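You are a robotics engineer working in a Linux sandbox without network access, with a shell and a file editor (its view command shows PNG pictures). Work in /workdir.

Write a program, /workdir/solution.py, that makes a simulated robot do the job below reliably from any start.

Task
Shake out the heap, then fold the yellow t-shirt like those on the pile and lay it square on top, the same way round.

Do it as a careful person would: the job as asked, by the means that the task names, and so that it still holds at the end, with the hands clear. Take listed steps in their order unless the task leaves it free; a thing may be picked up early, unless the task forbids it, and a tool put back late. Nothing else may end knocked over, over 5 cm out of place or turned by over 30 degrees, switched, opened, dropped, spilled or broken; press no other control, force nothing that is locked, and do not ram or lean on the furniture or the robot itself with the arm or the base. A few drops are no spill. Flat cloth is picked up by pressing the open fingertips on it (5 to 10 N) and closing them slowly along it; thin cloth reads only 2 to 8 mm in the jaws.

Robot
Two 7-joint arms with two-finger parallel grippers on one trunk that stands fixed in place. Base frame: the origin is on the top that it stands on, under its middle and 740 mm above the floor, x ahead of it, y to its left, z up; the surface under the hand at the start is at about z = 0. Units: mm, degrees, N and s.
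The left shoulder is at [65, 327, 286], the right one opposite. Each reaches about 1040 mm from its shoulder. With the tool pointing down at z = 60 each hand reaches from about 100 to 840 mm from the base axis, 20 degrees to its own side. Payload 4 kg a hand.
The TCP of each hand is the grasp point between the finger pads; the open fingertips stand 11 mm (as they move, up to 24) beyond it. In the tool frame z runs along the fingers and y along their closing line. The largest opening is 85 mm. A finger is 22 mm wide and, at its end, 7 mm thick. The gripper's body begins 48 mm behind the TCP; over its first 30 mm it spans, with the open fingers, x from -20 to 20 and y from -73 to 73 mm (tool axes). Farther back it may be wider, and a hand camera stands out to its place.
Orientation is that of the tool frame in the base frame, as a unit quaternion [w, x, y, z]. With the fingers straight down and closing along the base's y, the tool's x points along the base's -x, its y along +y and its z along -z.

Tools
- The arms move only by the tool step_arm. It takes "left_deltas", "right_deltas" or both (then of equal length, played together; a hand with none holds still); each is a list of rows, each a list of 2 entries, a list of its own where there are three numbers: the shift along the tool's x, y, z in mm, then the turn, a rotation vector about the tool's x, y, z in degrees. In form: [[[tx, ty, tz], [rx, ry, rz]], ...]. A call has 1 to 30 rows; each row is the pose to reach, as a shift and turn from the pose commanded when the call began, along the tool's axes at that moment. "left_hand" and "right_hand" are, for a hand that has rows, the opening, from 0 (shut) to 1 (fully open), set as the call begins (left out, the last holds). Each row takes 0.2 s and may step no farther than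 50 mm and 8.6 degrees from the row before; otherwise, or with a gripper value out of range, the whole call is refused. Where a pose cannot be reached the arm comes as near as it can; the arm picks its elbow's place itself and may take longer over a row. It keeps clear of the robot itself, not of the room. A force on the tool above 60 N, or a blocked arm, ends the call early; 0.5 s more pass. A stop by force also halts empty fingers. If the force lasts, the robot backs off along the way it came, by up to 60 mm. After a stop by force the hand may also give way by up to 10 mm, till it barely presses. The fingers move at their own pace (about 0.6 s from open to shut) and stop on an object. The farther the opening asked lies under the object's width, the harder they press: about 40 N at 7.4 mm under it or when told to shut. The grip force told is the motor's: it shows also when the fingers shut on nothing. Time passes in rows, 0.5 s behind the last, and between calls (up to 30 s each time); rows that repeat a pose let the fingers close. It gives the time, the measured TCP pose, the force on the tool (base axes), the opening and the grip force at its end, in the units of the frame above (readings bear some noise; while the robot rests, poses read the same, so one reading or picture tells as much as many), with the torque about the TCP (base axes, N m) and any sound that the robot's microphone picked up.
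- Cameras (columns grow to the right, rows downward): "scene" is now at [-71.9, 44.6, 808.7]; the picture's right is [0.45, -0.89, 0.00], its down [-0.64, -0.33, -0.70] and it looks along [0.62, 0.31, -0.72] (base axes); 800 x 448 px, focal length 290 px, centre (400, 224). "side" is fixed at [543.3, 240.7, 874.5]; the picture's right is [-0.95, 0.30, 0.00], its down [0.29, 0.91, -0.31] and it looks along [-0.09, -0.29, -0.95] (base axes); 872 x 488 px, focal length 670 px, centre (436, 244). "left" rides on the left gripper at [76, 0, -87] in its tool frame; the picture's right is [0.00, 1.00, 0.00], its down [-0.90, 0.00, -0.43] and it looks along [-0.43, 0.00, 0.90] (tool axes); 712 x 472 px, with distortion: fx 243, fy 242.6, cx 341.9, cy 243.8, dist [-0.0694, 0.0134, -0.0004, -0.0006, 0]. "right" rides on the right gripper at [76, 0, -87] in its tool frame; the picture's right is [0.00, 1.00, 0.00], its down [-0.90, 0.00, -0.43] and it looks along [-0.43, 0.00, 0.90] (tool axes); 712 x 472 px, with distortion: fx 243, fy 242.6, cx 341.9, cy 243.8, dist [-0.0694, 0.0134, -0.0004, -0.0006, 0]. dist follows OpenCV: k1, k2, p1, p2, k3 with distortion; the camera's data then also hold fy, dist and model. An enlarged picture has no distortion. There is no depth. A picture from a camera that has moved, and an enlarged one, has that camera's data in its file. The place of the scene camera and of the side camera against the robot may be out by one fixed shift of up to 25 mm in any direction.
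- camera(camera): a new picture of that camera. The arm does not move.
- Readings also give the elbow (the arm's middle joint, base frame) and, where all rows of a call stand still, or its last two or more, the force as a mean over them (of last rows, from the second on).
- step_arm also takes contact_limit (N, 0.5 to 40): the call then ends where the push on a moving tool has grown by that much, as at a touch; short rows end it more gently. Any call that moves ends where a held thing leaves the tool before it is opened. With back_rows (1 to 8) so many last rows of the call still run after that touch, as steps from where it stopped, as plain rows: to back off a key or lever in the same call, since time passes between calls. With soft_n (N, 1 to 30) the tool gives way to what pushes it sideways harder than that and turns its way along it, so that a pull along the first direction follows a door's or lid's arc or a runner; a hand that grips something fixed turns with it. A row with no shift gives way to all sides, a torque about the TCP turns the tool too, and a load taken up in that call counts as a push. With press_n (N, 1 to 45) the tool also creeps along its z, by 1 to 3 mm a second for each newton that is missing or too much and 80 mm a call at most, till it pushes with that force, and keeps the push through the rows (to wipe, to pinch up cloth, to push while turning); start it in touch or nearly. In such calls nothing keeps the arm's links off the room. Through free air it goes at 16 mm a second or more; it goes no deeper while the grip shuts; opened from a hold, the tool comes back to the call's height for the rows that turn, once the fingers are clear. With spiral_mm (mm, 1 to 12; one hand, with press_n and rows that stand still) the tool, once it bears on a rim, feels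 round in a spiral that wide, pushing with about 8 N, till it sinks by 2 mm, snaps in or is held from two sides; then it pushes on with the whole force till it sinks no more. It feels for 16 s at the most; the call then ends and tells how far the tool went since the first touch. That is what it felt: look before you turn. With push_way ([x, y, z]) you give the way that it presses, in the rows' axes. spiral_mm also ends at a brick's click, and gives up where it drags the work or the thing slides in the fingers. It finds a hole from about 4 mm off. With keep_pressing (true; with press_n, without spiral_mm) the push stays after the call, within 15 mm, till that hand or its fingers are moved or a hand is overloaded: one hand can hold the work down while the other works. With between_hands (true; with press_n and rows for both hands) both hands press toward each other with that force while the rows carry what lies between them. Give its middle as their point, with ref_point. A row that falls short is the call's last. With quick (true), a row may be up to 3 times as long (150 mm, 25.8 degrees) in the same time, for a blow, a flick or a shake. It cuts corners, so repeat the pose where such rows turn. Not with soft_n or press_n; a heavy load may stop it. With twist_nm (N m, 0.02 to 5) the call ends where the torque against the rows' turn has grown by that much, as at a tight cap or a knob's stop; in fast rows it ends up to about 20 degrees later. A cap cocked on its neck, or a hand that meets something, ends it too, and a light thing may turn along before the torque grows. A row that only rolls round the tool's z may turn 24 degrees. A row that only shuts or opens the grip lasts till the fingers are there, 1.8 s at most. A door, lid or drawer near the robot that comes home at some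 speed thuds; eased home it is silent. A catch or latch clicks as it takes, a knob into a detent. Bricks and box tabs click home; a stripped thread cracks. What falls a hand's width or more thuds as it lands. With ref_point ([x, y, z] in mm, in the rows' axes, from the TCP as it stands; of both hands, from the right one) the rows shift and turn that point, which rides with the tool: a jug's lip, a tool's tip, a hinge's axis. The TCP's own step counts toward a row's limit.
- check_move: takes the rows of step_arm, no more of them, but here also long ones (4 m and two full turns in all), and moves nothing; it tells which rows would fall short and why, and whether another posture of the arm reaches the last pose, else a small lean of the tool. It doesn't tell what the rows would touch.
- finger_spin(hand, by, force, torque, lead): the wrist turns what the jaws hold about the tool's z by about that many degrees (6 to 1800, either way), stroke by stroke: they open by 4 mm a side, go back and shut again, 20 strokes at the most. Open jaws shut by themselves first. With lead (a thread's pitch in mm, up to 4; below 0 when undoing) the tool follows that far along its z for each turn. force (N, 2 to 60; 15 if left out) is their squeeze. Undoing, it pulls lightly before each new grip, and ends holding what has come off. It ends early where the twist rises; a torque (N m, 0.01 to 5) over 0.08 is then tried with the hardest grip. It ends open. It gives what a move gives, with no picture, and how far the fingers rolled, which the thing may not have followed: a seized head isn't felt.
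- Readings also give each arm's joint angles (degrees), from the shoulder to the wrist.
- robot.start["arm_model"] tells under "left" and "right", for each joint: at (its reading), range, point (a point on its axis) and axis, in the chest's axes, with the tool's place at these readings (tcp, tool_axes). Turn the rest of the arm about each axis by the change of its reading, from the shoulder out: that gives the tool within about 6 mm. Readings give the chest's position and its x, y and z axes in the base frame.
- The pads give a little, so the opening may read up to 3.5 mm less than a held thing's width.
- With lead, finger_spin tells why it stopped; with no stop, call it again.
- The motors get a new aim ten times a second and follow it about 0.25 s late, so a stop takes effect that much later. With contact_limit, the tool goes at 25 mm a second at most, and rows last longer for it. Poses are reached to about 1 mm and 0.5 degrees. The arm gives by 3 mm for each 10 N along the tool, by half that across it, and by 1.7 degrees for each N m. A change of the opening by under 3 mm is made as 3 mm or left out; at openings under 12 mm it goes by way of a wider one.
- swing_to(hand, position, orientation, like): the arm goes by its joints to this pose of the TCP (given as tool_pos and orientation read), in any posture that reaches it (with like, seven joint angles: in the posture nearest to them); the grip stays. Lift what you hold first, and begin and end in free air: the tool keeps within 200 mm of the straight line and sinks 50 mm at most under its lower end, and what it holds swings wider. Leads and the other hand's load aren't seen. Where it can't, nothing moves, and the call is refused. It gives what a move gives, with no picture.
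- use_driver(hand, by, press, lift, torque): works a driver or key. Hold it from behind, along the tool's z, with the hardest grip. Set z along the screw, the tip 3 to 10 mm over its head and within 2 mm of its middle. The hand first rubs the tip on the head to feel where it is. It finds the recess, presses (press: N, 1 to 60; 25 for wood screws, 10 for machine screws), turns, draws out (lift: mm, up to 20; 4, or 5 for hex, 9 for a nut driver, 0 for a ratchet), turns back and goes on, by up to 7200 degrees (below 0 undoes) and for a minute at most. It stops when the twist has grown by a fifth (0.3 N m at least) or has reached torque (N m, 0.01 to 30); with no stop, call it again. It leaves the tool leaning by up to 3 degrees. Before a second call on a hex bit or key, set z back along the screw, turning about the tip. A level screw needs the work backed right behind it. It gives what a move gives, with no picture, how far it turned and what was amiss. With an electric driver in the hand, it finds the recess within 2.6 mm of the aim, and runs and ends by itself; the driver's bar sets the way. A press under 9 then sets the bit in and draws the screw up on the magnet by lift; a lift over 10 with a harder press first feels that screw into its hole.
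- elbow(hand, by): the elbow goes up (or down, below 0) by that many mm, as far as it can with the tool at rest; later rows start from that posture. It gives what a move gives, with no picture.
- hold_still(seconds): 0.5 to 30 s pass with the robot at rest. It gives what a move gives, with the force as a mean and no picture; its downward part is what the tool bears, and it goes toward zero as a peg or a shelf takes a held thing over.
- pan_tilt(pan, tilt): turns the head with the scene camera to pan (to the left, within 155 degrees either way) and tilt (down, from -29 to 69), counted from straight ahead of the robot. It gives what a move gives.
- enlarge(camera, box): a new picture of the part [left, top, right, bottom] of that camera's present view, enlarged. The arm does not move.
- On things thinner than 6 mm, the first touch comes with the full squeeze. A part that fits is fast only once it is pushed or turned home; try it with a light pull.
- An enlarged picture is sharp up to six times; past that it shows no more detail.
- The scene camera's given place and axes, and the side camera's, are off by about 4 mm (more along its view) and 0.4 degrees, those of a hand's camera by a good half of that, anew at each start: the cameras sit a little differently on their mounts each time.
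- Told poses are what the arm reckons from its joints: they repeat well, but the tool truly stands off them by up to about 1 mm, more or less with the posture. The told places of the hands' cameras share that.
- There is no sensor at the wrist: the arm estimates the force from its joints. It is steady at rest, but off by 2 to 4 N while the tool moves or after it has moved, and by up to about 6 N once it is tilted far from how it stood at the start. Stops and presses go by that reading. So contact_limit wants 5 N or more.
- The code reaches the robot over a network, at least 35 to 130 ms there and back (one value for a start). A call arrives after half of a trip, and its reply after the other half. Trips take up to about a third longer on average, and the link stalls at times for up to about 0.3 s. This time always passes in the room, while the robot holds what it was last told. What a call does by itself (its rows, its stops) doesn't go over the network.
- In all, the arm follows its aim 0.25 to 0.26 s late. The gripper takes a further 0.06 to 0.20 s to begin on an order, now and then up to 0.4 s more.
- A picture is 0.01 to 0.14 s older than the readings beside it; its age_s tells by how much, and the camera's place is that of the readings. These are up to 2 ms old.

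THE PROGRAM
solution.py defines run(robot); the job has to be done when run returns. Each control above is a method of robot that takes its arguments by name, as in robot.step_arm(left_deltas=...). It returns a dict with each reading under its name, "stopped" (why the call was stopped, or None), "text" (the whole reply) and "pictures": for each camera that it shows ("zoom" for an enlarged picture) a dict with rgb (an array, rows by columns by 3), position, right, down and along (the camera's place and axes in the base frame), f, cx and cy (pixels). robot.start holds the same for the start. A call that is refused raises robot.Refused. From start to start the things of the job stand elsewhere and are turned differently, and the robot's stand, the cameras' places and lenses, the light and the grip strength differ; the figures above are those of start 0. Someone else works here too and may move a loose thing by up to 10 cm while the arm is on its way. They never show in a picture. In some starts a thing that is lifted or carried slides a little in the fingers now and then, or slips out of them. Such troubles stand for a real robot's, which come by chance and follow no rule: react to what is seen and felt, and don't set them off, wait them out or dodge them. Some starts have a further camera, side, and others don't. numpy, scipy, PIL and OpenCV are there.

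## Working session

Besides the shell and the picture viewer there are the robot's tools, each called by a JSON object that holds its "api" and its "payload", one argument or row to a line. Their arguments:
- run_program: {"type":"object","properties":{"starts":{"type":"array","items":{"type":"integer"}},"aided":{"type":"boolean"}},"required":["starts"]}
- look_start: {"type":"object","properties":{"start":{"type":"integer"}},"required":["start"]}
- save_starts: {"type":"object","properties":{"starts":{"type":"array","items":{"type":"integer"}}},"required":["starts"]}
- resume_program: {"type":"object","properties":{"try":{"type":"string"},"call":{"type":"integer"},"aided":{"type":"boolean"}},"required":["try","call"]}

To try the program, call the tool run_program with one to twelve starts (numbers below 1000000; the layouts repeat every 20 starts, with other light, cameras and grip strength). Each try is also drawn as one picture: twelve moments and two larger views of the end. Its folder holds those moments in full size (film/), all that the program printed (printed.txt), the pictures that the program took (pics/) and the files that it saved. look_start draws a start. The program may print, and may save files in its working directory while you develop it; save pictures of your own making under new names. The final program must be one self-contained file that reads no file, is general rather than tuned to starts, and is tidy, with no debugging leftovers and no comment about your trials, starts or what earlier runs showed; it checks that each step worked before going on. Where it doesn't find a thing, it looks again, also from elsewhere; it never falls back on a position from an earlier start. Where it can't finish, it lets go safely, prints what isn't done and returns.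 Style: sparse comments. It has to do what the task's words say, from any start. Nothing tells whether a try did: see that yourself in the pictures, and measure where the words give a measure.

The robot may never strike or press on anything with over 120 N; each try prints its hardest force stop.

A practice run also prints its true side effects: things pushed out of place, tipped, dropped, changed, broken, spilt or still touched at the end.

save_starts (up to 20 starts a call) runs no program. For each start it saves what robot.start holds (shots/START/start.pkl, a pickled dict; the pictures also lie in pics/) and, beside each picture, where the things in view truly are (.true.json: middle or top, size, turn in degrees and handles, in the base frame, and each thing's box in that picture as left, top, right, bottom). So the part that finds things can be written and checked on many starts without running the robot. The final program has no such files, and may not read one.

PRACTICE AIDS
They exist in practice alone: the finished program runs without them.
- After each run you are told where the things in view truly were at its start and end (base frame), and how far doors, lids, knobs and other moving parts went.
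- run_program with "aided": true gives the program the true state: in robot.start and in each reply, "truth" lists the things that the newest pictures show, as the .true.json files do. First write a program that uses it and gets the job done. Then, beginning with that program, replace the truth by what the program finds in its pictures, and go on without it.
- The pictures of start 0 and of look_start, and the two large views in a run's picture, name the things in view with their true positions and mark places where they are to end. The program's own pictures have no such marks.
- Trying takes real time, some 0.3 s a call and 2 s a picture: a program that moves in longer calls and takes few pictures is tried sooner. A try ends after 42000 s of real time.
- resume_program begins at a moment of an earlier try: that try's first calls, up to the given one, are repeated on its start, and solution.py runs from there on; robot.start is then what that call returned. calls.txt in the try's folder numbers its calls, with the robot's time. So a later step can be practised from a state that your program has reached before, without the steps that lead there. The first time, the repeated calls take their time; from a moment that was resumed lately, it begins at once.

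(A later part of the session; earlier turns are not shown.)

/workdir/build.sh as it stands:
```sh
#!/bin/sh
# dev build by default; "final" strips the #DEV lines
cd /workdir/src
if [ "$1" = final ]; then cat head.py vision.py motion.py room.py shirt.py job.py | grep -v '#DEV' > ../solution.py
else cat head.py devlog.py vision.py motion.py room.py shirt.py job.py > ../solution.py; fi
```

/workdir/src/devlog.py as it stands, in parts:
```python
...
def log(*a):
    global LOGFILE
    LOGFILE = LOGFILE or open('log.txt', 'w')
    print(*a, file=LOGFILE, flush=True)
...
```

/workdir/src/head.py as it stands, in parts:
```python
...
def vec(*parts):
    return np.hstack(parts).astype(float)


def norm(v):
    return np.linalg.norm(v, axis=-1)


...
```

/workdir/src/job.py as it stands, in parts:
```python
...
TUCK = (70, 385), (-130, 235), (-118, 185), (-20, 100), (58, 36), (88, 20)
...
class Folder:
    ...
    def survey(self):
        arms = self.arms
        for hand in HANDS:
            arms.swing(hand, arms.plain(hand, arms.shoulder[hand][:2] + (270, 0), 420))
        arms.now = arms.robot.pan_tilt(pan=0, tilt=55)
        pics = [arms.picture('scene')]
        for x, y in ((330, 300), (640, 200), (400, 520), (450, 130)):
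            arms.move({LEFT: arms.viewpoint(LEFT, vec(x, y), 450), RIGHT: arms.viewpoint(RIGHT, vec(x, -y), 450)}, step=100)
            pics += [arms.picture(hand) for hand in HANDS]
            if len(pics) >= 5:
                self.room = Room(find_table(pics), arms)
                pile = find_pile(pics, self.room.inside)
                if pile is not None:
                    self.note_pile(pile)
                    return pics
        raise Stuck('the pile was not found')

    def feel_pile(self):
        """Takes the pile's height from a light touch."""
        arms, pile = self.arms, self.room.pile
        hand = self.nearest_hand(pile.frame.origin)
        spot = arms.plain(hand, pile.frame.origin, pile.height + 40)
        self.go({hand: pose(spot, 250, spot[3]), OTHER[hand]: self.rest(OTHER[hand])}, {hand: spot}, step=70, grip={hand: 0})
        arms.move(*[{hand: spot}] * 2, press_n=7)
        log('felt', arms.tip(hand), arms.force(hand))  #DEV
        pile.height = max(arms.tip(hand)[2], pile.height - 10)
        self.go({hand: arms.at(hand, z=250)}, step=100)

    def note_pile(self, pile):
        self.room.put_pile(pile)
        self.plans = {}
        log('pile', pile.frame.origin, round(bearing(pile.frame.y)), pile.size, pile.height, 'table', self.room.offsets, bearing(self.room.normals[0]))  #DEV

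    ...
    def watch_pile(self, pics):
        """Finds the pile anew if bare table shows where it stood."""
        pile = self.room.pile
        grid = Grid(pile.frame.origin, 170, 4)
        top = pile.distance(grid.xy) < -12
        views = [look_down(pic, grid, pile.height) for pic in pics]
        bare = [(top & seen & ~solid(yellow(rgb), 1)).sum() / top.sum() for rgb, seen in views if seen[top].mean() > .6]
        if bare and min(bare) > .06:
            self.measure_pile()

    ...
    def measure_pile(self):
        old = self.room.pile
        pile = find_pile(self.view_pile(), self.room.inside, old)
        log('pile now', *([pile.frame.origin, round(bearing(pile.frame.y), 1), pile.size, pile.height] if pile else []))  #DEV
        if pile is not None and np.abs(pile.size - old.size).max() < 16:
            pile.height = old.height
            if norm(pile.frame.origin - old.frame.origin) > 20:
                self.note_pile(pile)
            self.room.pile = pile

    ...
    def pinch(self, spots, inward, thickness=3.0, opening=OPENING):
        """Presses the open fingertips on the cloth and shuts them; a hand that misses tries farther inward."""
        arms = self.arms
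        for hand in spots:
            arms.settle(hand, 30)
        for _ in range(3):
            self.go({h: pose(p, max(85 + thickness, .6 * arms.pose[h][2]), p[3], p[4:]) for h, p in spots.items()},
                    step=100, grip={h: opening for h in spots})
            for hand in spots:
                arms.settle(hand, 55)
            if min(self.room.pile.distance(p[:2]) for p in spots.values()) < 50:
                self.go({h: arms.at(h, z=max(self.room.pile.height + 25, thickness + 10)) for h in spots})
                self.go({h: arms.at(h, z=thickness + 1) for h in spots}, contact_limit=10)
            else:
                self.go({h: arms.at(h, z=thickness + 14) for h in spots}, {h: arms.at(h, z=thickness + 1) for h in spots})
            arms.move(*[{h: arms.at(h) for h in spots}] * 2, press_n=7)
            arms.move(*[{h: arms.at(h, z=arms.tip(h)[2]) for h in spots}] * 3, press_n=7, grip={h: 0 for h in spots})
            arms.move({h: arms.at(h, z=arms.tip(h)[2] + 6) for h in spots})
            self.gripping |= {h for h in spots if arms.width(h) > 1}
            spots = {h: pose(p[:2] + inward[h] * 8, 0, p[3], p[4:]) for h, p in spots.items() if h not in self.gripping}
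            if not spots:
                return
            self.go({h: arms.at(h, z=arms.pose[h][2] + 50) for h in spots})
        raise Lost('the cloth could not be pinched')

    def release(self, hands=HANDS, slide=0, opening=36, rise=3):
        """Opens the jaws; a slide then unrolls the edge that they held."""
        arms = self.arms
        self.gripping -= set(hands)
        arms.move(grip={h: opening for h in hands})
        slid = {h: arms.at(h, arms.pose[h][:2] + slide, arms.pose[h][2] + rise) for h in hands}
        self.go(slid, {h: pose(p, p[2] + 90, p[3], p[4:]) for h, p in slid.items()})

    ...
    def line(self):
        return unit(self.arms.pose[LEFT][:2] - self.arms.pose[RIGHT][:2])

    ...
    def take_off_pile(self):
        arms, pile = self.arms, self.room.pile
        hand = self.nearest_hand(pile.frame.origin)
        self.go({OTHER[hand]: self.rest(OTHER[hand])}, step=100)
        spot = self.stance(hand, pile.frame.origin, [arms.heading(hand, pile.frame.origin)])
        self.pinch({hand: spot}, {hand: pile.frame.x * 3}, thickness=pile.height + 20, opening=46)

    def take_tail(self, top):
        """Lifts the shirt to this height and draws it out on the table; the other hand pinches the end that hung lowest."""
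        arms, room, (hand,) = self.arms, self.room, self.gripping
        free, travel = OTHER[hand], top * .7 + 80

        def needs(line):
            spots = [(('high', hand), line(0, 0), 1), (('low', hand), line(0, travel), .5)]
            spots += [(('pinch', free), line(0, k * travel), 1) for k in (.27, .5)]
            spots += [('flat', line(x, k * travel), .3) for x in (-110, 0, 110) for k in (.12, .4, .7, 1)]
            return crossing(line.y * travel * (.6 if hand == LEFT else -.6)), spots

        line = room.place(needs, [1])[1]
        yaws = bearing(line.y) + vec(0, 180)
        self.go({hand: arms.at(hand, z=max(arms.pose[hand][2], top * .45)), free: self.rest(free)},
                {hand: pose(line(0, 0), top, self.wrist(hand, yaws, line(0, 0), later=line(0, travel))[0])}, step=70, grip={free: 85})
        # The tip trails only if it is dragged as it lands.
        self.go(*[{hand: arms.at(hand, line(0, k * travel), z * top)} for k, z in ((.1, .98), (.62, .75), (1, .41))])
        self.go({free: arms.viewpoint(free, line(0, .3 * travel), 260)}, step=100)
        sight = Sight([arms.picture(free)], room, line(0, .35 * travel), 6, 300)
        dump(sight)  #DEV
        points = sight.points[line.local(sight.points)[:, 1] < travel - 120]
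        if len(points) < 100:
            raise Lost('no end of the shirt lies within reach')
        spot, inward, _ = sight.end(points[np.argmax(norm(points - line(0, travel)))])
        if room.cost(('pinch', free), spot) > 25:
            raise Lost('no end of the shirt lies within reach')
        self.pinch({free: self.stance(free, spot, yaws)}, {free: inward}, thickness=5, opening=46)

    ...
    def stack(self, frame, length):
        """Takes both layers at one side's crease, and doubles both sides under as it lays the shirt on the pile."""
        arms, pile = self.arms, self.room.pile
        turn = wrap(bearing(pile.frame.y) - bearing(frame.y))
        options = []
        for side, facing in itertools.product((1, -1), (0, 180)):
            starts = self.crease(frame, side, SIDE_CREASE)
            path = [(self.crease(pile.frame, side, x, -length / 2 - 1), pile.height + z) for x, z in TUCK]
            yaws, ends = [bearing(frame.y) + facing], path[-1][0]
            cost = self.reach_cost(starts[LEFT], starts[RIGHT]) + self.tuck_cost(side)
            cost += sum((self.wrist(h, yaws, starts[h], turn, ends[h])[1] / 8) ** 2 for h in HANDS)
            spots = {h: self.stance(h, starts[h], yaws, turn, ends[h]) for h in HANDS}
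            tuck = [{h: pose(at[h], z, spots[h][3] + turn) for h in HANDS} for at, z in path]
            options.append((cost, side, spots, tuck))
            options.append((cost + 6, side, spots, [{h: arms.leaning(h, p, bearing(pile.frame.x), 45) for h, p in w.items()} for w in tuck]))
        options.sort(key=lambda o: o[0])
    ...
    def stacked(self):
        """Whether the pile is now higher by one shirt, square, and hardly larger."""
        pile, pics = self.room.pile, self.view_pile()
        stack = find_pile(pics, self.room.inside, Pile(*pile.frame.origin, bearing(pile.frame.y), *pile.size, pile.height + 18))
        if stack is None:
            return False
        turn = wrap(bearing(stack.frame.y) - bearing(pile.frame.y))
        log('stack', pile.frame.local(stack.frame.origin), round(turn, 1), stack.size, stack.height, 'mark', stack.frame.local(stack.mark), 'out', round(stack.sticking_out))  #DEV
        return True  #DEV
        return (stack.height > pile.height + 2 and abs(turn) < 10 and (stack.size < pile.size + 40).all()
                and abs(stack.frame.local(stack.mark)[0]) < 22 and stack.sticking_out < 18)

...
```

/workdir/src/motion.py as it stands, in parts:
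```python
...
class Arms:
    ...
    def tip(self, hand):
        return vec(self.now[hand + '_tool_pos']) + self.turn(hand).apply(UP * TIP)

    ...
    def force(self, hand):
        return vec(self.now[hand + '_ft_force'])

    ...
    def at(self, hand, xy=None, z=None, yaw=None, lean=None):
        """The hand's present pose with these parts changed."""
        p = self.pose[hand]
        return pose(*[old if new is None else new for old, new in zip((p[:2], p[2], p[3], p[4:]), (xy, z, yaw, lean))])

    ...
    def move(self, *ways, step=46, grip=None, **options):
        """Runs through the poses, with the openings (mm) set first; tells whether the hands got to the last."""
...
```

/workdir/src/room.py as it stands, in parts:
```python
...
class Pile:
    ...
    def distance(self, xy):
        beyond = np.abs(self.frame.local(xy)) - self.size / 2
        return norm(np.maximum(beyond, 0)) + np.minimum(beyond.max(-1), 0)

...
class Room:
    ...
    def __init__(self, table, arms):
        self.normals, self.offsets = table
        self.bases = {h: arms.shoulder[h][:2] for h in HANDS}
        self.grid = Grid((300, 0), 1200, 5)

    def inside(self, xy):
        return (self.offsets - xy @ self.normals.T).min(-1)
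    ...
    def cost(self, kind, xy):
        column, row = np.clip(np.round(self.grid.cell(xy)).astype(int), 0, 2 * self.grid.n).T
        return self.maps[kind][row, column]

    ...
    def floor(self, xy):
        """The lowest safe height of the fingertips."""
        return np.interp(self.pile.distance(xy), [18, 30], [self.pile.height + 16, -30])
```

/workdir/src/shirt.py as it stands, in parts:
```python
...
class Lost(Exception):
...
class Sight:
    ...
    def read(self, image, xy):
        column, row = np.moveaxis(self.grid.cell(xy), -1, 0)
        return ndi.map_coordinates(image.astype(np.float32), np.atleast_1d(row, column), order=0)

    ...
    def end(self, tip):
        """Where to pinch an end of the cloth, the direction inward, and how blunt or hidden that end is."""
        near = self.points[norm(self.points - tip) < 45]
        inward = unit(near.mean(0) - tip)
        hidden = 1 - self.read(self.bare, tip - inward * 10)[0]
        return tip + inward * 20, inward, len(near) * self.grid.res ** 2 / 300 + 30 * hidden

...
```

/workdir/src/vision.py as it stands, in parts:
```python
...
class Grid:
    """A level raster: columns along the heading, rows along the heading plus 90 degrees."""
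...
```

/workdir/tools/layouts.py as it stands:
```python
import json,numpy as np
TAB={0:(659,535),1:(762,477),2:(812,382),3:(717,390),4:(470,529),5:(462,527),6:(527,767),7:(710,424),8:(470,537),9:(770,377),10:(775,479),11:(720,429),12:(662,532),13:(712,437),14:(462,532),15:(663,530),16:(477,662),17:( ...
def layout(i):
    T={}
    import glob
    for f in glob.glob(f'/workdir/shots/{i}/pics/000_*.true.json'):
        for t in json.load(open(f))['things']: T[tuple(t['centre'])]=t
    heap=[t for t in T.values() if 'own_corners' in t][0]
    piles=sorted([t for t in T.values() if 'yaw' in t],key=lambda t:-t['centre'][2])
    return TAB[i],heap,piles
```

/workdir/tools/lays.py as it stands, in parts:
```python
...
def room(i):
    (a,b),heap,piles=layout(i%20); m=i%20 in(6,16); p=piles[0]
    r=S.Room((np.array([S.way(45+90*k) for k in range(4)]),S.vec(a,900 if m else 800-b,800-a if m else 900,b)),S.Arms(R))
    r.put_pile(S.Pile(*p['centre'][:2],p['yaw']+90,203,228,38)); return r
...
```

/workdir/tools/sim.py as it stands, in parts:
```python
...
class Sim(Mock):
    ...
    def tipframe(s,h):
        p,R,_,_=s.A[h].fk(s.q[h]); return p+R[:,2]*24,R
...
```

```bash
cd /workdir && cat tools/sim.py | cut -c1-260
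```

```text
"Kinematic robot + crude cloth + renderer: for logic and reach tests only."
import sys,numpy as np,cv2; sys.path[:0]=['/workdir','/workdir/tools']
import solution as S
from mock import Mock,Refused,Rot
from layouts import layout
class Sim(Mock):
    def __init__(s,i,slips=()):
        super().__init__(i%20); s.rng=np.random.default_rng(i); s.slips=list(slips); s.start.pop('truth')
        (a,b),heap,piles=layout(i%20); m=i%20 in(6,16)
        s.N=np.array([S.way(45+90*k) for k in range(4)]); s.o=S.vec(a,900 if m else 800-b,800-a if m else 900,b)
        p=piles[0]; s.pile=S.Pile(*p['centre'][:2],p['yaw']+90,202,230,36)
        r=17.2; gx,gy=np.meshgrid(np.arange(-16,16),np.arange(0,28)); cells=[(x,y) for x,y in zip(gx.ravel(),gy.ravel()) if cv2.pointPolygonTest(S.OUTLINE.astype(np.float32),(float((x+.5)*r),float((y+.5)*r)),False)>0]
        idx={}; s.Q=np.array([[idx.setdefault((x+i_,y+j),len(idx)) for i_,j in((0,0),(1,0),(1,1),(0,1))] for x,y in cells])
        s.M=np.array(list(idx),float)*r
        E={tuple(sorted((q[i_],q[j]))) for q in s.Q for i_,j in((0,1),(1,2),(2,3),(3,0),(0,2),(1,3))}; s.E=np.array(list(E)); s.L=S.norm(s.M[s.E[:,0]]-s.M[s.E[:,1]])
        s.deg=np.bincount(s.E.ravel())[:,None]; c=s.M[s.Q].mean(1); s.ink=(np.abs(c[:,0])<45)&(c[:,1]>240)&(c[:,1]<335)&(np.arange(len(c))%2==0)
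        ang=s.rng.uniform(0,6.3); R=np.array([[np.cos(ang),np.sin(ang)],[-np.sin(ang),np.cos(ang)]]); P=(s.M-s.rng.uniform((-100,120),(100,350)))@R
        tri=lambda v,w:np.abs((v+w)%(4*w)-2*w)-w
        s.X=np.c_[tri(P,72)+heap['centre'][:2],np.full(len(P),2.)]; s.V=np.zeros_like(s.X); s.stamp=s.rng.random(len(P))*.01; s.held={}; s.heap=True; s.film=[]; s.cheat=True; s.hung=False; s.pending=None
        s.base={c:s.start['pictures'][c] for c in('scene','left','right')}; s.rays={}
    def support(s,X): return np.where((s.o-X[:,:2]@s.N.T).min(1)>0,np.where((s.pile.distance(X[:,:2])<0),36,0),-740)+2.
    def tipframe(s,h):
        p,R,_,_=s.A[h].fk(s.q[h]); return p+R[:,2]*24,R
    def cloth(s,T,prev):
        if s.heap and not s.held: return
        n=max(1,int(T*40)); dt=T/n; now={h:s.tipframe(h) for h in s.held}; a,b=s.E.T; N=len(s.X)
        for k in range(1,n+1):
            X0=s.X; s.V*=.88; s.V[:,2]-=9810*dt; X=X0+s.V*dt+np.c_[np.zeros((N,2)),s.rng.random(N)*.3]
            sup=s.support(X0); sup=np.where((X0[:,2]<-12),-738,sup)
            pins={h:(lambda f:f(prev.get(h,now[h]))*(1-k/n)+f(now[h])*k/n)(lambda t:t[0]+s.held[h][1]@t[1].T) for h in s.held}
            for it in range(10):
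                for h,(ids,off,d,near) in s.held.items():
                    v=X-pins[h][near]; l=S.norm(v)+1e-9; X-=v*np.maximum(1-d*1.01/l,0)[:,None]; X[ids]=pins[h]
                v=X[b]-X[a]; l=S.norm(v)+1e-9; c=v*((1-s.L/l)*np.where(l>s.L,1,.35))[:,None]
                X+=np.stack([np.bincount(a,c[:,j],N)-np.bincount(b,c[:,j],N) for j in range(3)],1)/s.deg*1.3
                low=X[:,2]<sup; X[:,2]=np.maximum(X[:,2],sup)
            con=X[:,2]<sup+1.5; dx=X[:,:2]-X0[:,:2]; l=S.norm(dx)+1e-9; X[con,:2]-=(dx*np.minimum(1,3/l)[:,None])[con]
            for h,(ids,off,d,near) in s.held.items():
                v=X-pins[h][near]; l=S.norm(v)+1e-9; X-=v*np.maximum(1-d*1.01/l,0)[:,None]; X[ids]=pins[h]
            s.V=(X-X0)/dt; s.V[con,:2]*=.3; s.X=X; s.stamp[X[:,2]>sup+7]=s.t+dt*k
    def close(s,h,w):
        t,R=s.tipframe(h); loc=(s.X-t)@R
        ids=np.flatnonzero((np.abs(loc[:,0])<13)&(np.abs(loc[:,1])<w/2+2)&(loc[:,2]<(70 if s.heap else 16))&(loc[:,2]>-30))
        if not len(ids): s.w[h]=0.; return
        if s.heap: ids=ids[np.argsort(-s.stamp[ids])[:1]]; s.heap=False
        off=np.c_[loc[ids,0],loc[ids,1]*.1,-np.maximum(w/2-np.abs(loc[ids,1]),0)]
        D=S.norm(s.M[:,None]-s.M[ids]); s.held[h]=(ids,off,D.min(1),D.argmin(1)); s.w[h]=4.
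        if len(s.held)==2:
            hs=list(s.held); m=[s.M[s.held[h][0]].mean(0) for h in hs]; t=[s.tipframe(h)[0] for h in hs]
            s.side0=np.sign(((s.M-m[0])@S.across(S.unit(m[1]-m[0])))@((s.X-t[0])@np.cross(S.unit(t[1]-t[0]),S.UP)))
        S.log('      mock grip',h,s.M[ids].mean(0),len(ids))
    def ideal(s,laid=False):
        hs=list(s.held); m=[s.M[s.held[h][0]].mean(0) for h in hs]; t=[s.tipframe(h)[0] for h in hs]; d=s.M-m[0]
        if len(hs)==1:
            r=S.norm(d); th=np.arctan2(d[:,1],d[:,0]); s.X=t[0]+np.c_[.15*r*np.cos(5*th),.15*r*np.sin(3*th),-.97*r]
        else:
            u=S.unit(m[1]-m[0]); a=d@u; b=d@S.across(u); U=S.unit(t[1]-t[0]); n=np.cross(U,S.UP)
            s.hung=not laid; s.stamp[:]=s.t; t0=(t[0]+t[1])/2-U*S.norm(m[1]-m[0])/2
            if laid:
                tr=np.sign((s.X-t0).mean(0)@n); bb=b*np.sign(b.mean()); bb=np.where(bb.min()>-75,bb-19,np.abs(bb)-19); s.X=t0+a[:,None]*U+bb[:,None]*n*tr; s.X[:,2]=s.support(s.X).clip(0); s.pending=s.X.copy(); s.stamp+=.001*np.sign(b)*s.side0*tr
            else: s.X=t0+a[:,None]*U-np.abs(b)[:,None]*S.UP+np.sign(b)[:,None]*n*3
        s.X[:,2]=np.maximum(s.X[:,2],2); s.V[:]=0
    def taut(s):
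        if len(s.held)<2: return -1e9
        return S.norm(s.tipframe('left')[0]-s.tipframe('right')[0])-s.held['left'][2][s.held['right'][0]].min()
    def step_arm(s,**kw):
        hs=[h for h in s.A if h+'_deltas' in kw]; n=len(kw[hs[0]+'_deltas']); assert 1<=n<=30
        k=3 if kw.get('quick') else 1; txt=''; stop=None
        assert not(kw.get('quick') and ('press_n' in kw or 'contact_limit' in kw))
        base={h:s.A[h].fk(s.q[h])[:2] for h in hs}; prev={h:(np.zeros(3),Rot.identity()) for h in hs}; shut=[]
        for h in s.A:
            if h+'_hand' in kw:
                assert h in hs and 0<=kw[h+'_hand']<=1
                if kw[h+'_hand']==0: shut.append(h)
                else: s.w[h]=85*kw[h+'_hand']; s.held.pop(h,None)
        if 'contact_limit' in kw and len(s.held)==2 and s.cheat:
            s.cheat=False; sg=s.rng.choice([-1,1]); P=[(sg*250,361),(-sg*160,17) if s.rng.random()<.75 else (-sg*250,361)]; s.rng.shuffle(P)
            for h,x in zip(list(s.held),P):
                ids=np.array([S.norm(s.M-x).argmin()]); D=S.norm(s.M[:,None]-s.M[ids]); s.held[h]=(ids,np.zeros((1,3)),D.min(1),D.argmin(1))
        for h in shut:
            if h not in s.held: s.close(h,s.w[h])
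        for i in range(n):
            dt=.2; was={h:s.tipframe(h) for h in s.held}
            for h in hs:
                t,r=kw[h+'_deltas'][i]; t=np.array(t); r=Rot.from_rotvec(r,degrees=True); d=np.linalg.norm(t-prev[h][0])
                if d>50*k or np.degrees((prev[h][1].inv()*r).magnitude())>8.6*k: raise Refused(f'row {i} {d} {np.degrees((prev[h][1].inv()*r).magnitude())}')
                if 'contact_limit' in kw: dt=max(dt,d/25)
                prev[h]=(t,r); p,R=base[h]; q0=s.q[h].copy(); q=q0.copy(); q[2]*=.8
                q,e=s.A[h].ik(p+R@t,Rot.from_matrix(R)*r,q); dt=max(dt,np.degrees(np.abs(q-q0)).max()/60); s.q[h]=q
                if e>3: txt+=f'\n{h} short row {i} by {e:.0f} q {np.degrees(q).round()}'
                tip=s.tipframe(h)[0]
                if s.pile.distance(tip[:2])<14 and tip[2]<40 or tip[2]<-6: txt+=f'\n{h} HITS at {tip}'
            s.cloth(min(dt,.3),was); s.t+=dt
            if any(s.tipframe(h)[0][2]>25 for h in s.held): s.pending=None
            d,m=s.sep()
            if (d<0 or m<0) and 'close' not in txt: txt+=f'\nrow {i} close: arms {d:.0f} mast {m:.0f}'
            if 'contact_limit' in kw and s.taut()>-22: stop='touch'; s.ideal(); break
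            if s.taut()>90: txt+=f'\nTORN {s.taut():.0f}'; s.held.pop('left'); s.w['left']=0.
            if s.slips and s.t>s.slips[0] and s.held: s.slips.pop(0); h=s.rng.choice(list(s.held)); s.held.pop(h); s.w[h]=0.; stop='left the tool'; break
        if len(s.held)==1 and s.tipframe(next(iter(s.held)))[0][2]>380: s.ideal(); s.cheat=True
        if len(s.held)==2 and kw.get('quick') and not s.hung and min(s.tipframe(h)[0][2] for h in s.held)>230 and S.norm((s.tipframe('left')[0]-s.tipframe('right')[0]))>230 and not s.cheat: s.hung=True
        if len(s.held)==2 and s.hung and max(s.tipframe(h)[0][2] for h in s.held)<15: s.ideal(True)
        if txt: s.bad.append((round(s.t),txt))
        s.cloth(.5,{}); s.t+=.5; L=s.read(txt); L['stopped']=stop; return L
    def check_move(s,**kw):
        q0=dict(s.q); base={h:s.A[h].fk(s.q[h])[:2] for h in s.A}; bad=False
        for i in range(len(kw['left_deltas'])):
            for h in s.A:
                t,r=kw[h+'_deltas'][i]; p,R=base[h]; q=s.q[h].copy(); q[2]*=.8
                s.q[h],e=s.A[h].ik(p+R@t,Rot.from_matrix(R)*Rot.from_rotvec(r,degrees=True),q); bad|=e>3
            bad|=min(s.sep())<0
        s.q=q0; return {'text':'short' if bad else 'every row is in reach'}
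    def render(s,pic,cam):
        H,W=pic['rgb'].shape[:2]
        if cam not in s.rays:
            uv=np.stack(np.meshgrid(np.arange(W)+.5,np.arange(H)+.5),-1).reshape(-1,1,2).astype(np.float32)
            K=np.array([[pic['f'],0,pic['cx']],[0,pic.get('fy',pic['f']),pic['cy']],[0,0,1]]); s.rays[cam]=cv2.undistortPoints(uv,K,np.array([0]*5 if pic.get('dist') is None else pic['dist'],float)).reshape(H,W,2)
        r=s.rays[cam]; C=np.array(pic['position']); D=r[...,:1]*pic['right']+r[...,1:]*pic['down']+pic['along']; at=lambda z:C[:2]+D[...,:2]*((z-C[2])/np.minimum(D[...,2:],-1e-3))
        im=np.where(((s.o-at(0)@s.N.T).min(-1)>0)[...,None],[200,203,200],s.rng.normal(0,12,(H,W,1))+[150,125,130]).clip(0,255).astype(np.uint8)
        for z in(8,22,36): im[s.pile.distance(at(z))<0]=(235,175,40)
        l=s.pile.frame.local(at(36)); im[(S.norm(l-(0,-50))<32)&(np.sin(l[...,0]/3)>0)]=(150,140,100)
        u,v=S.project(pic,s.X); P=s.X[s.Q]; nrm=np.cross(P[:,2]-P[:,0],P[:,3]-P[:,1]); front=((C-P[:,0])*nrm).sum(1)>0
        for j in np.argsort(np.maximum(P[:,:,2].mean(1)-s.support(P[:,0])-7,0)*1e3+s.stamp[s.Q].max(1)):
            q=s.Q[j]
            if u[q].min()<-2000 or P[j,0,2]<-100: continue
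            cv2.fillConvexPoly(im,(np.c_[u[q]-.5,v[q]-.5]*8).astype(np.int32),(130,130,110) if front[j] and s.ink[j] else (240,180,42) if front[j] else (232,172,40),8,3)
        im[S.own_gripper(pic)]=30; return cv2.GaussianBlur(im,(0,0),.7)
    def camera(s,camera):
        pic=dict(s.base[camera])
        if s.pending is not None: s.X=s.pending; s.pending=None
        for k in('position','right','down','along'): pic[k]=np.array(pic[k],float)
        if camera!='scene':
            p,R,_,_=s.A[camera].fk(s.q[camera]); pic.update(position=p+R@[76,0,-87],right=R@[0,1,0],down=R@[-.903,0,-.43],along=R@[-.43,0,.903])
        pic['rgb']=s.render(pic,camera)
        if camera!='right':
            top=dict(position=S.vec(380,100,1500),right=S.vec(0,-1,0),down=S.vec(-1,0,0),along=S.vec(0,0,-1),f=380,cx=150,cy=130,rgb=np.zeros((260,300,3),np.uint8)); s.film.append((round(s.t),s.render(top,'top')[...,::-1]))
        return {'pictures':{camera:pic},'text':''}
if __name__=='__main__':
    import os,traceback; from sheet import sheet
    for a in sys.argv[1:]:
        i,*slips=map(int,a.split(',')); os.makedirs(f'/tmp/m{i}',exist_ok=True); os.chdir(f'/tmp/m{i}'); S.LOGFILE=None; S.DUMPS[0]=0; S.SNAP=False; m=Sim(i,slips)
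        try: S.run(m)
        except Exception: traceback.print_exc(limit=-4)
        cv2.imwrite('film.png',sheet([f for _,f in m.film],6,300,[t for t,_ in m.film])); l=m.pile.frame.local(m.X[:,:2])
        print(i,'t',round(m.t),'box',l.min(0),l.max(0),'neck',l[S.norm(m.M-(0,450)).argmin()],[x.strip() for x in open('log.txt') if 'LOST' in x],str(m.bad)[:400],flush=True)
```

```bash
cd /workdir && python3 - <<'E'
def sub(s,a,b):
    assert s.count(a)==1,(s.count(a),a); return s.replace(a,b)
p='src/job.py'; s=open(p).read()
s=sub(s,"""        arms.move(*[{hand: spot}] * 2, press_n=7)
        log('felt', arms.tip(hand), arms.force(hand))  #DEV
        pile.height = max(arms.tip(hand)[2], pile.height - 10)
""","""        for _ in range(3):
            arms.move(*[{hand: arms.at(hand, z=arms.tip(hand)[2])}] * 2, press_n=7)
            log('felt', arms.tip(hand), arms.force(hand))  #DEV
            if arms.force(hand)[2] > 4:
                self.room.top = max(arms.tip(hand)[2], pile.height - 10)
                break
""")
s=sub(s,"            pile.height = old.height\n","")
s=sub(s,"        if bare and min(bare) > .06:","        if bare and min(bare) > .06 and not self.gripping:")
s=sub(s,"max(self.room.pile.height + 25, thickness + 10)","max(self.room.top + 18, thickness + 10)")
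s=sub(s,"thickness=pile.height + 20","thickness=self.room.top + 15")
s=sub(s,"pile.height + z) for x, z in TUCK","self.room.top + z) for x, z in TUCK")
s=sub(s,"stack.height > pile.height + 2","stack.height > pile.height + 10")
s=sub(s,"                    self.note_pile(pile)\n                    return pics","                    self.room.top = pile.height + 15\n                    self.note_pile(pile)\n                    return pics")
s=sub(s,"""            raise Lost('no end of the shirt lies within reach')
        spot, inward, _ = sight.end(points[np.argmax(norm(points - line(0, travel)))])
        if room.cost(('pinch', free), spot) > 25:
            raise Lost('no end of the shirt lies within reach')
""","""            self.release([hand], opening=60)
            raise Lost('no end of the shirt lies within reach')
        far = norm(points - line(0, travel)) - 4 * np.maximum(room.cost(('pinch', free), points) - 20, 0)
        spot, inward, _ = sight.end(points[far.argmax()])
""")
open(p,'w').write(s)
p='src/room.py'; s=open(p).read()
s=sub(s,"self.pile.height + 16","self.top + 14")
s=sub(s,"        self.grid = Grid((300, 0), 1200, 5)\n","        self.grid = Grid((300, 0), 1200, 5)\n        self.pile, self.top, self.maps = None, 0.0, {}\n")
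open(p,'w').write(s)
p='tools/sim.py'; s=open(p).read()
s=sub(s,"""        if txt: s.bad""","""        felt=None
        if 'press_n' in kw and len(hs)==1 and not s.held and s.w[hs[0]]==0 and s.pile.distance(s.tipframe(hs[0])[0][:2])<0:
            felt=h=hs[0]; p,R=s.A[h].fk(s.q[h])[:2]; s.q[h],_=s.A[h].ik(S.vec(p[:2],65),Rot.from_matrix(R),s.q[h])
        if txt: s.bad""")
s=sub(s,"L['stopped']=stop; return L","L['stopped']=stop\n        if felt: L[felt+'_ft_force']=[0,0,4.5]\n        return L")
open(p,'w').write(s)
E
./build.sh; timeout 250 python3 tools/sim.py 0 2>&1 | tail -3 | cut -c1-350; awk '/^span/{n++} n==1' /tmp/m0/log.txt | sed 's/q\[[^]]*\]//g; s/F\[[^]]*\]//g' | cut -c1-170 | head -32
```

```text
Not done: the shirt is not on the table
0 t 192 box [-108. -120.] [101.  91.] neck [-29.  79.] ['LOST the cloth could not be pinched'] []
span 502
  #44 t=61.3 spread_by_ends/spread 3 L[527. 287. 384.]  w4.0  R[ 731. -170.  383.]  w4.0   
  #45 t=64.5 spread_by_ends/spread 13 L[168. 109.  34.]  w4.0  R[ 372. -331.   34.]  w4.0   
  #46 t=65.2 spread/release 1 R[ 372. -331.   34.]  w36.0   
  #47 t=66.3 spread/release 3 R[ 334. -349.  127.]  w36.0   
  #48 t=68.8 look/view 6 R[ 433. -122.  424.]  w85.0   
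  #49 camera right
   sight 3 [415. -42.]
   ink 4829
shirt fit 0.96 [219. 379.] [-159.   19.] up True [-245.  361.] [-195.  390.] [135. 421.] [-135.  421.] [219. 379.]left
   waist [False, False] [0.32, 0.0, 0.0, 0.0, 1.0, 0.11, 0.0, 0.97]
   pairs 3.4[219. 379.][-245.  361.]1 7.2[219. 379.][-195.  390.]1 11.5[135. 421.][-245.  361.]1 12.9[219. 379.][-135.  421.]1 23.3[219. 379.][-245.  361.]0
  #50 t=70.1 take_pair/pinch 4 R[588. -86. 264.]  w38.0   
  #51 t=71.8 take_pair/pinch 6 R[588. -86.  28.]  w38.0   
  #52 t=72.7 take_pair/pinch 2 R[588. -86.  28.]  w38.0   
      mock grip right [241. 361.] 3
  #53 t=73.8 take_pair/pinch 3 R[588. -86.  28.]  w4.0   
  #54 t=74.5 take_pair/pinch 1 R[588. -86.  34.]  w4.0   
  #55 t=77.3 spread/carry 10 L[321. 246. 446.]  w4.0  R[ 509. -158.  446.]  w4.0   
  #56 t=78.8 spread/stretch 3 L[311. 268. 446.]  w4.0  R[ 519. -179.  446.]  w4.0  STOP touch 
  #57 t=81.7 spread/shake 10 L[317. 254. 446.]  w4.0  R[ 512. -166.  446.]  w4.0   
  #58 t=83.0 spread/stretch 3 L[308. 273. 446.]  w4.0  R[ 521. -185.  446.]  w4.0  STOP touch 
```

```bash
cd /workdir && ls && wc -l src/*.py && cat build.sh && cat src/head.py src/devlog.py
```

```text
build.sh
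exp.sh
old
pics
runs
shots
solution.py
src
start0
tools
v
   38 src/devlog.py
   13 src/e2.py
   96 src/e3.py
   21 src/e4.py
   30 src/expbase.py
   39 src/head.py
  576 src/job.py
   83 src/lib0.py
  185 src/motion.py
  164 src/room.py
  232 src/shirt.py
  147 src/vision.py
   33 src/xh.py
   33 src/xh2.py
   42 src/xk.py
 1732 total
#!/bin/sh
# dev build by default; "final" strips the #DEV lines
cd /workdir/src
if [ "$1" = final ]; then cat head.py vision.py motion.py room.py shirt.py job.py | grep -v '#DEV' > ../solution.py
else cat head.py devlog.py vision.py motion.py room.py shirt.py job.py > ../solution.py; fi
import collections
import itertools

import cv2
import numpy as np
from scipy import ndimage as ndi, optimize, stats
from scipy.spatial.transform import Rotation as Rot

UP = np.array([0.0, 0.0, 1.0])


def vec(*parts):
    return np.hstack(parts).astype(float)


def norm(v):
    return np.linalg.norm(v, axis=-1)


def unit(v):
    return np.asarray(v, float) / (norm(v) + 1e-9)


def way(degrees):
    return np.array([np.cos(np.radians(degrees)), np.sin(np.radians(degrees))])


def bearing(v):
    return np.degrees(np.arctan2(v[1], v[0]))


def across(v):
    return np.array([-v[1], v[0]])


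def wrap(degrees, span=360.0):
    return (degrees + span / 2) % span - span / 2


import time, pickle, sys, traceback
np.set_printoptions(precision=0, suppress=True, linewidth=200)
LOGFILE = None; SNAP = True
def log(*a):
    global LOGFILE
    LOGFILE = LOGFILE or open('log.txt', 'w')
    print(*a, file=LOGFILE, flush=True)
class Logged:
    def __init__(s, robot):
        s.r = robot; s.start = robot.start; s.Refused = robot.Refused; s.t0 = time.time(); s.n = 0; s.truth = None; s.P_ = None
        s.keep(robot.start)
    def keep(s, r):
        T = [t for t in r.get('truth') or [] if 'own_corners' in t]
        if T: s.truth = T[0]
        P = [(np.round(t['centre'][:2]).tolist(), t.get('yaw')) for t in r.get('truth') or [] if t['name'].startswith('folded') and t['centre'][2] > 20]
        if P and P != getattr(s, 'P_', None): s.P_ = P; log('   TRUE PILE', P)
        return bool(T)
    def __getattr__(s, name):
        def call(**kw):
            L = getattr(s.r, name)(**kw); s.n += 1
            who = [f.name for f in traceback.extract_stack()[:-1] if f.name[0] not in '<_' and f.name not in ('move', 'picture', 'call', 'run', 'swing', 'go')][-2:]
            if name in ('camera', 'enlarge'):
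                if s.keep(L): log(f"  #{s.n} {name} {kw['camera']} truth", np.array(s.truth['own_corners']).astype(int).tolist(), np.array(s.truth['neck']).astype(int).tolist(), s.truth['lies_open'], s.truth['top_z'], 'C', np.array(s.truth['corners']).astype(int).tolist())
                else: log(f"  #{s.n} {name} {kw['camera']}")
            elif name == 'check_move': log(f"  #{s.n} check", {k: v for k, v in L.items() if k != 'pictures'})
            elif 'time' in L:
                ex = [l for l in L['text'].split('\n') if not l.startswith(('left_', 'right_', 'chest', 'head', 'time', 'left joints', 'right joints'))]
                n = len(kw.get('left_deltas') or kw.get('right_deltas') or [])
                hs = [h for h in ('left', 'right') if h + '_deltas' in kw or kw.get('hand') == h]
                log(f"  #{s.n} t={L['time']} {'/'.join(who)} {name if name != 'step_arm' else n}", *[f"{h[0].upper()}{vec(L[h+'_tool_pos'])} F{vec(L[h+'_ft_force'])} w{L[h+'_grip_width']} q{vec(L[h+'_joint angles'])}" for h in hs], 'STOP ' + str(L['stopped']) if L['stopped'] else '', 'NOTE ' + str(ex) if ex else '')
                if SNAP and name == 'step_arm' and (who[-1] in ('spread', 'shake', 'stack', 'take_tail') and n > 4):
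                    for c in ['side' if 'side' in s.start['pictures'] else 'scene'] + (hs[:1] if who[-1] == 'stack' else []): s.camera(camera=c)
            return L
        return call
DUMPS = [0]
def dump(sight):
    im = np.dstack([sight.known * 90 + sight.ink * 160, sight.known * 90 + sight.cloth * 120 - sight.ink * 200, sight.known * 90 + sight.cloth * 160 - sight.ink * 200]).clip(0, 255).astype(np.uint8)
    DUMPS[0] += 1; cv2.imwrite(f'sight{DUMPS[0]:02d}.png', np.ascontiguousarray(im[::-1, ::-1].transpose(1, 0, 2))); log('   sight', DUMPS[0], sight.grid.centre)
```

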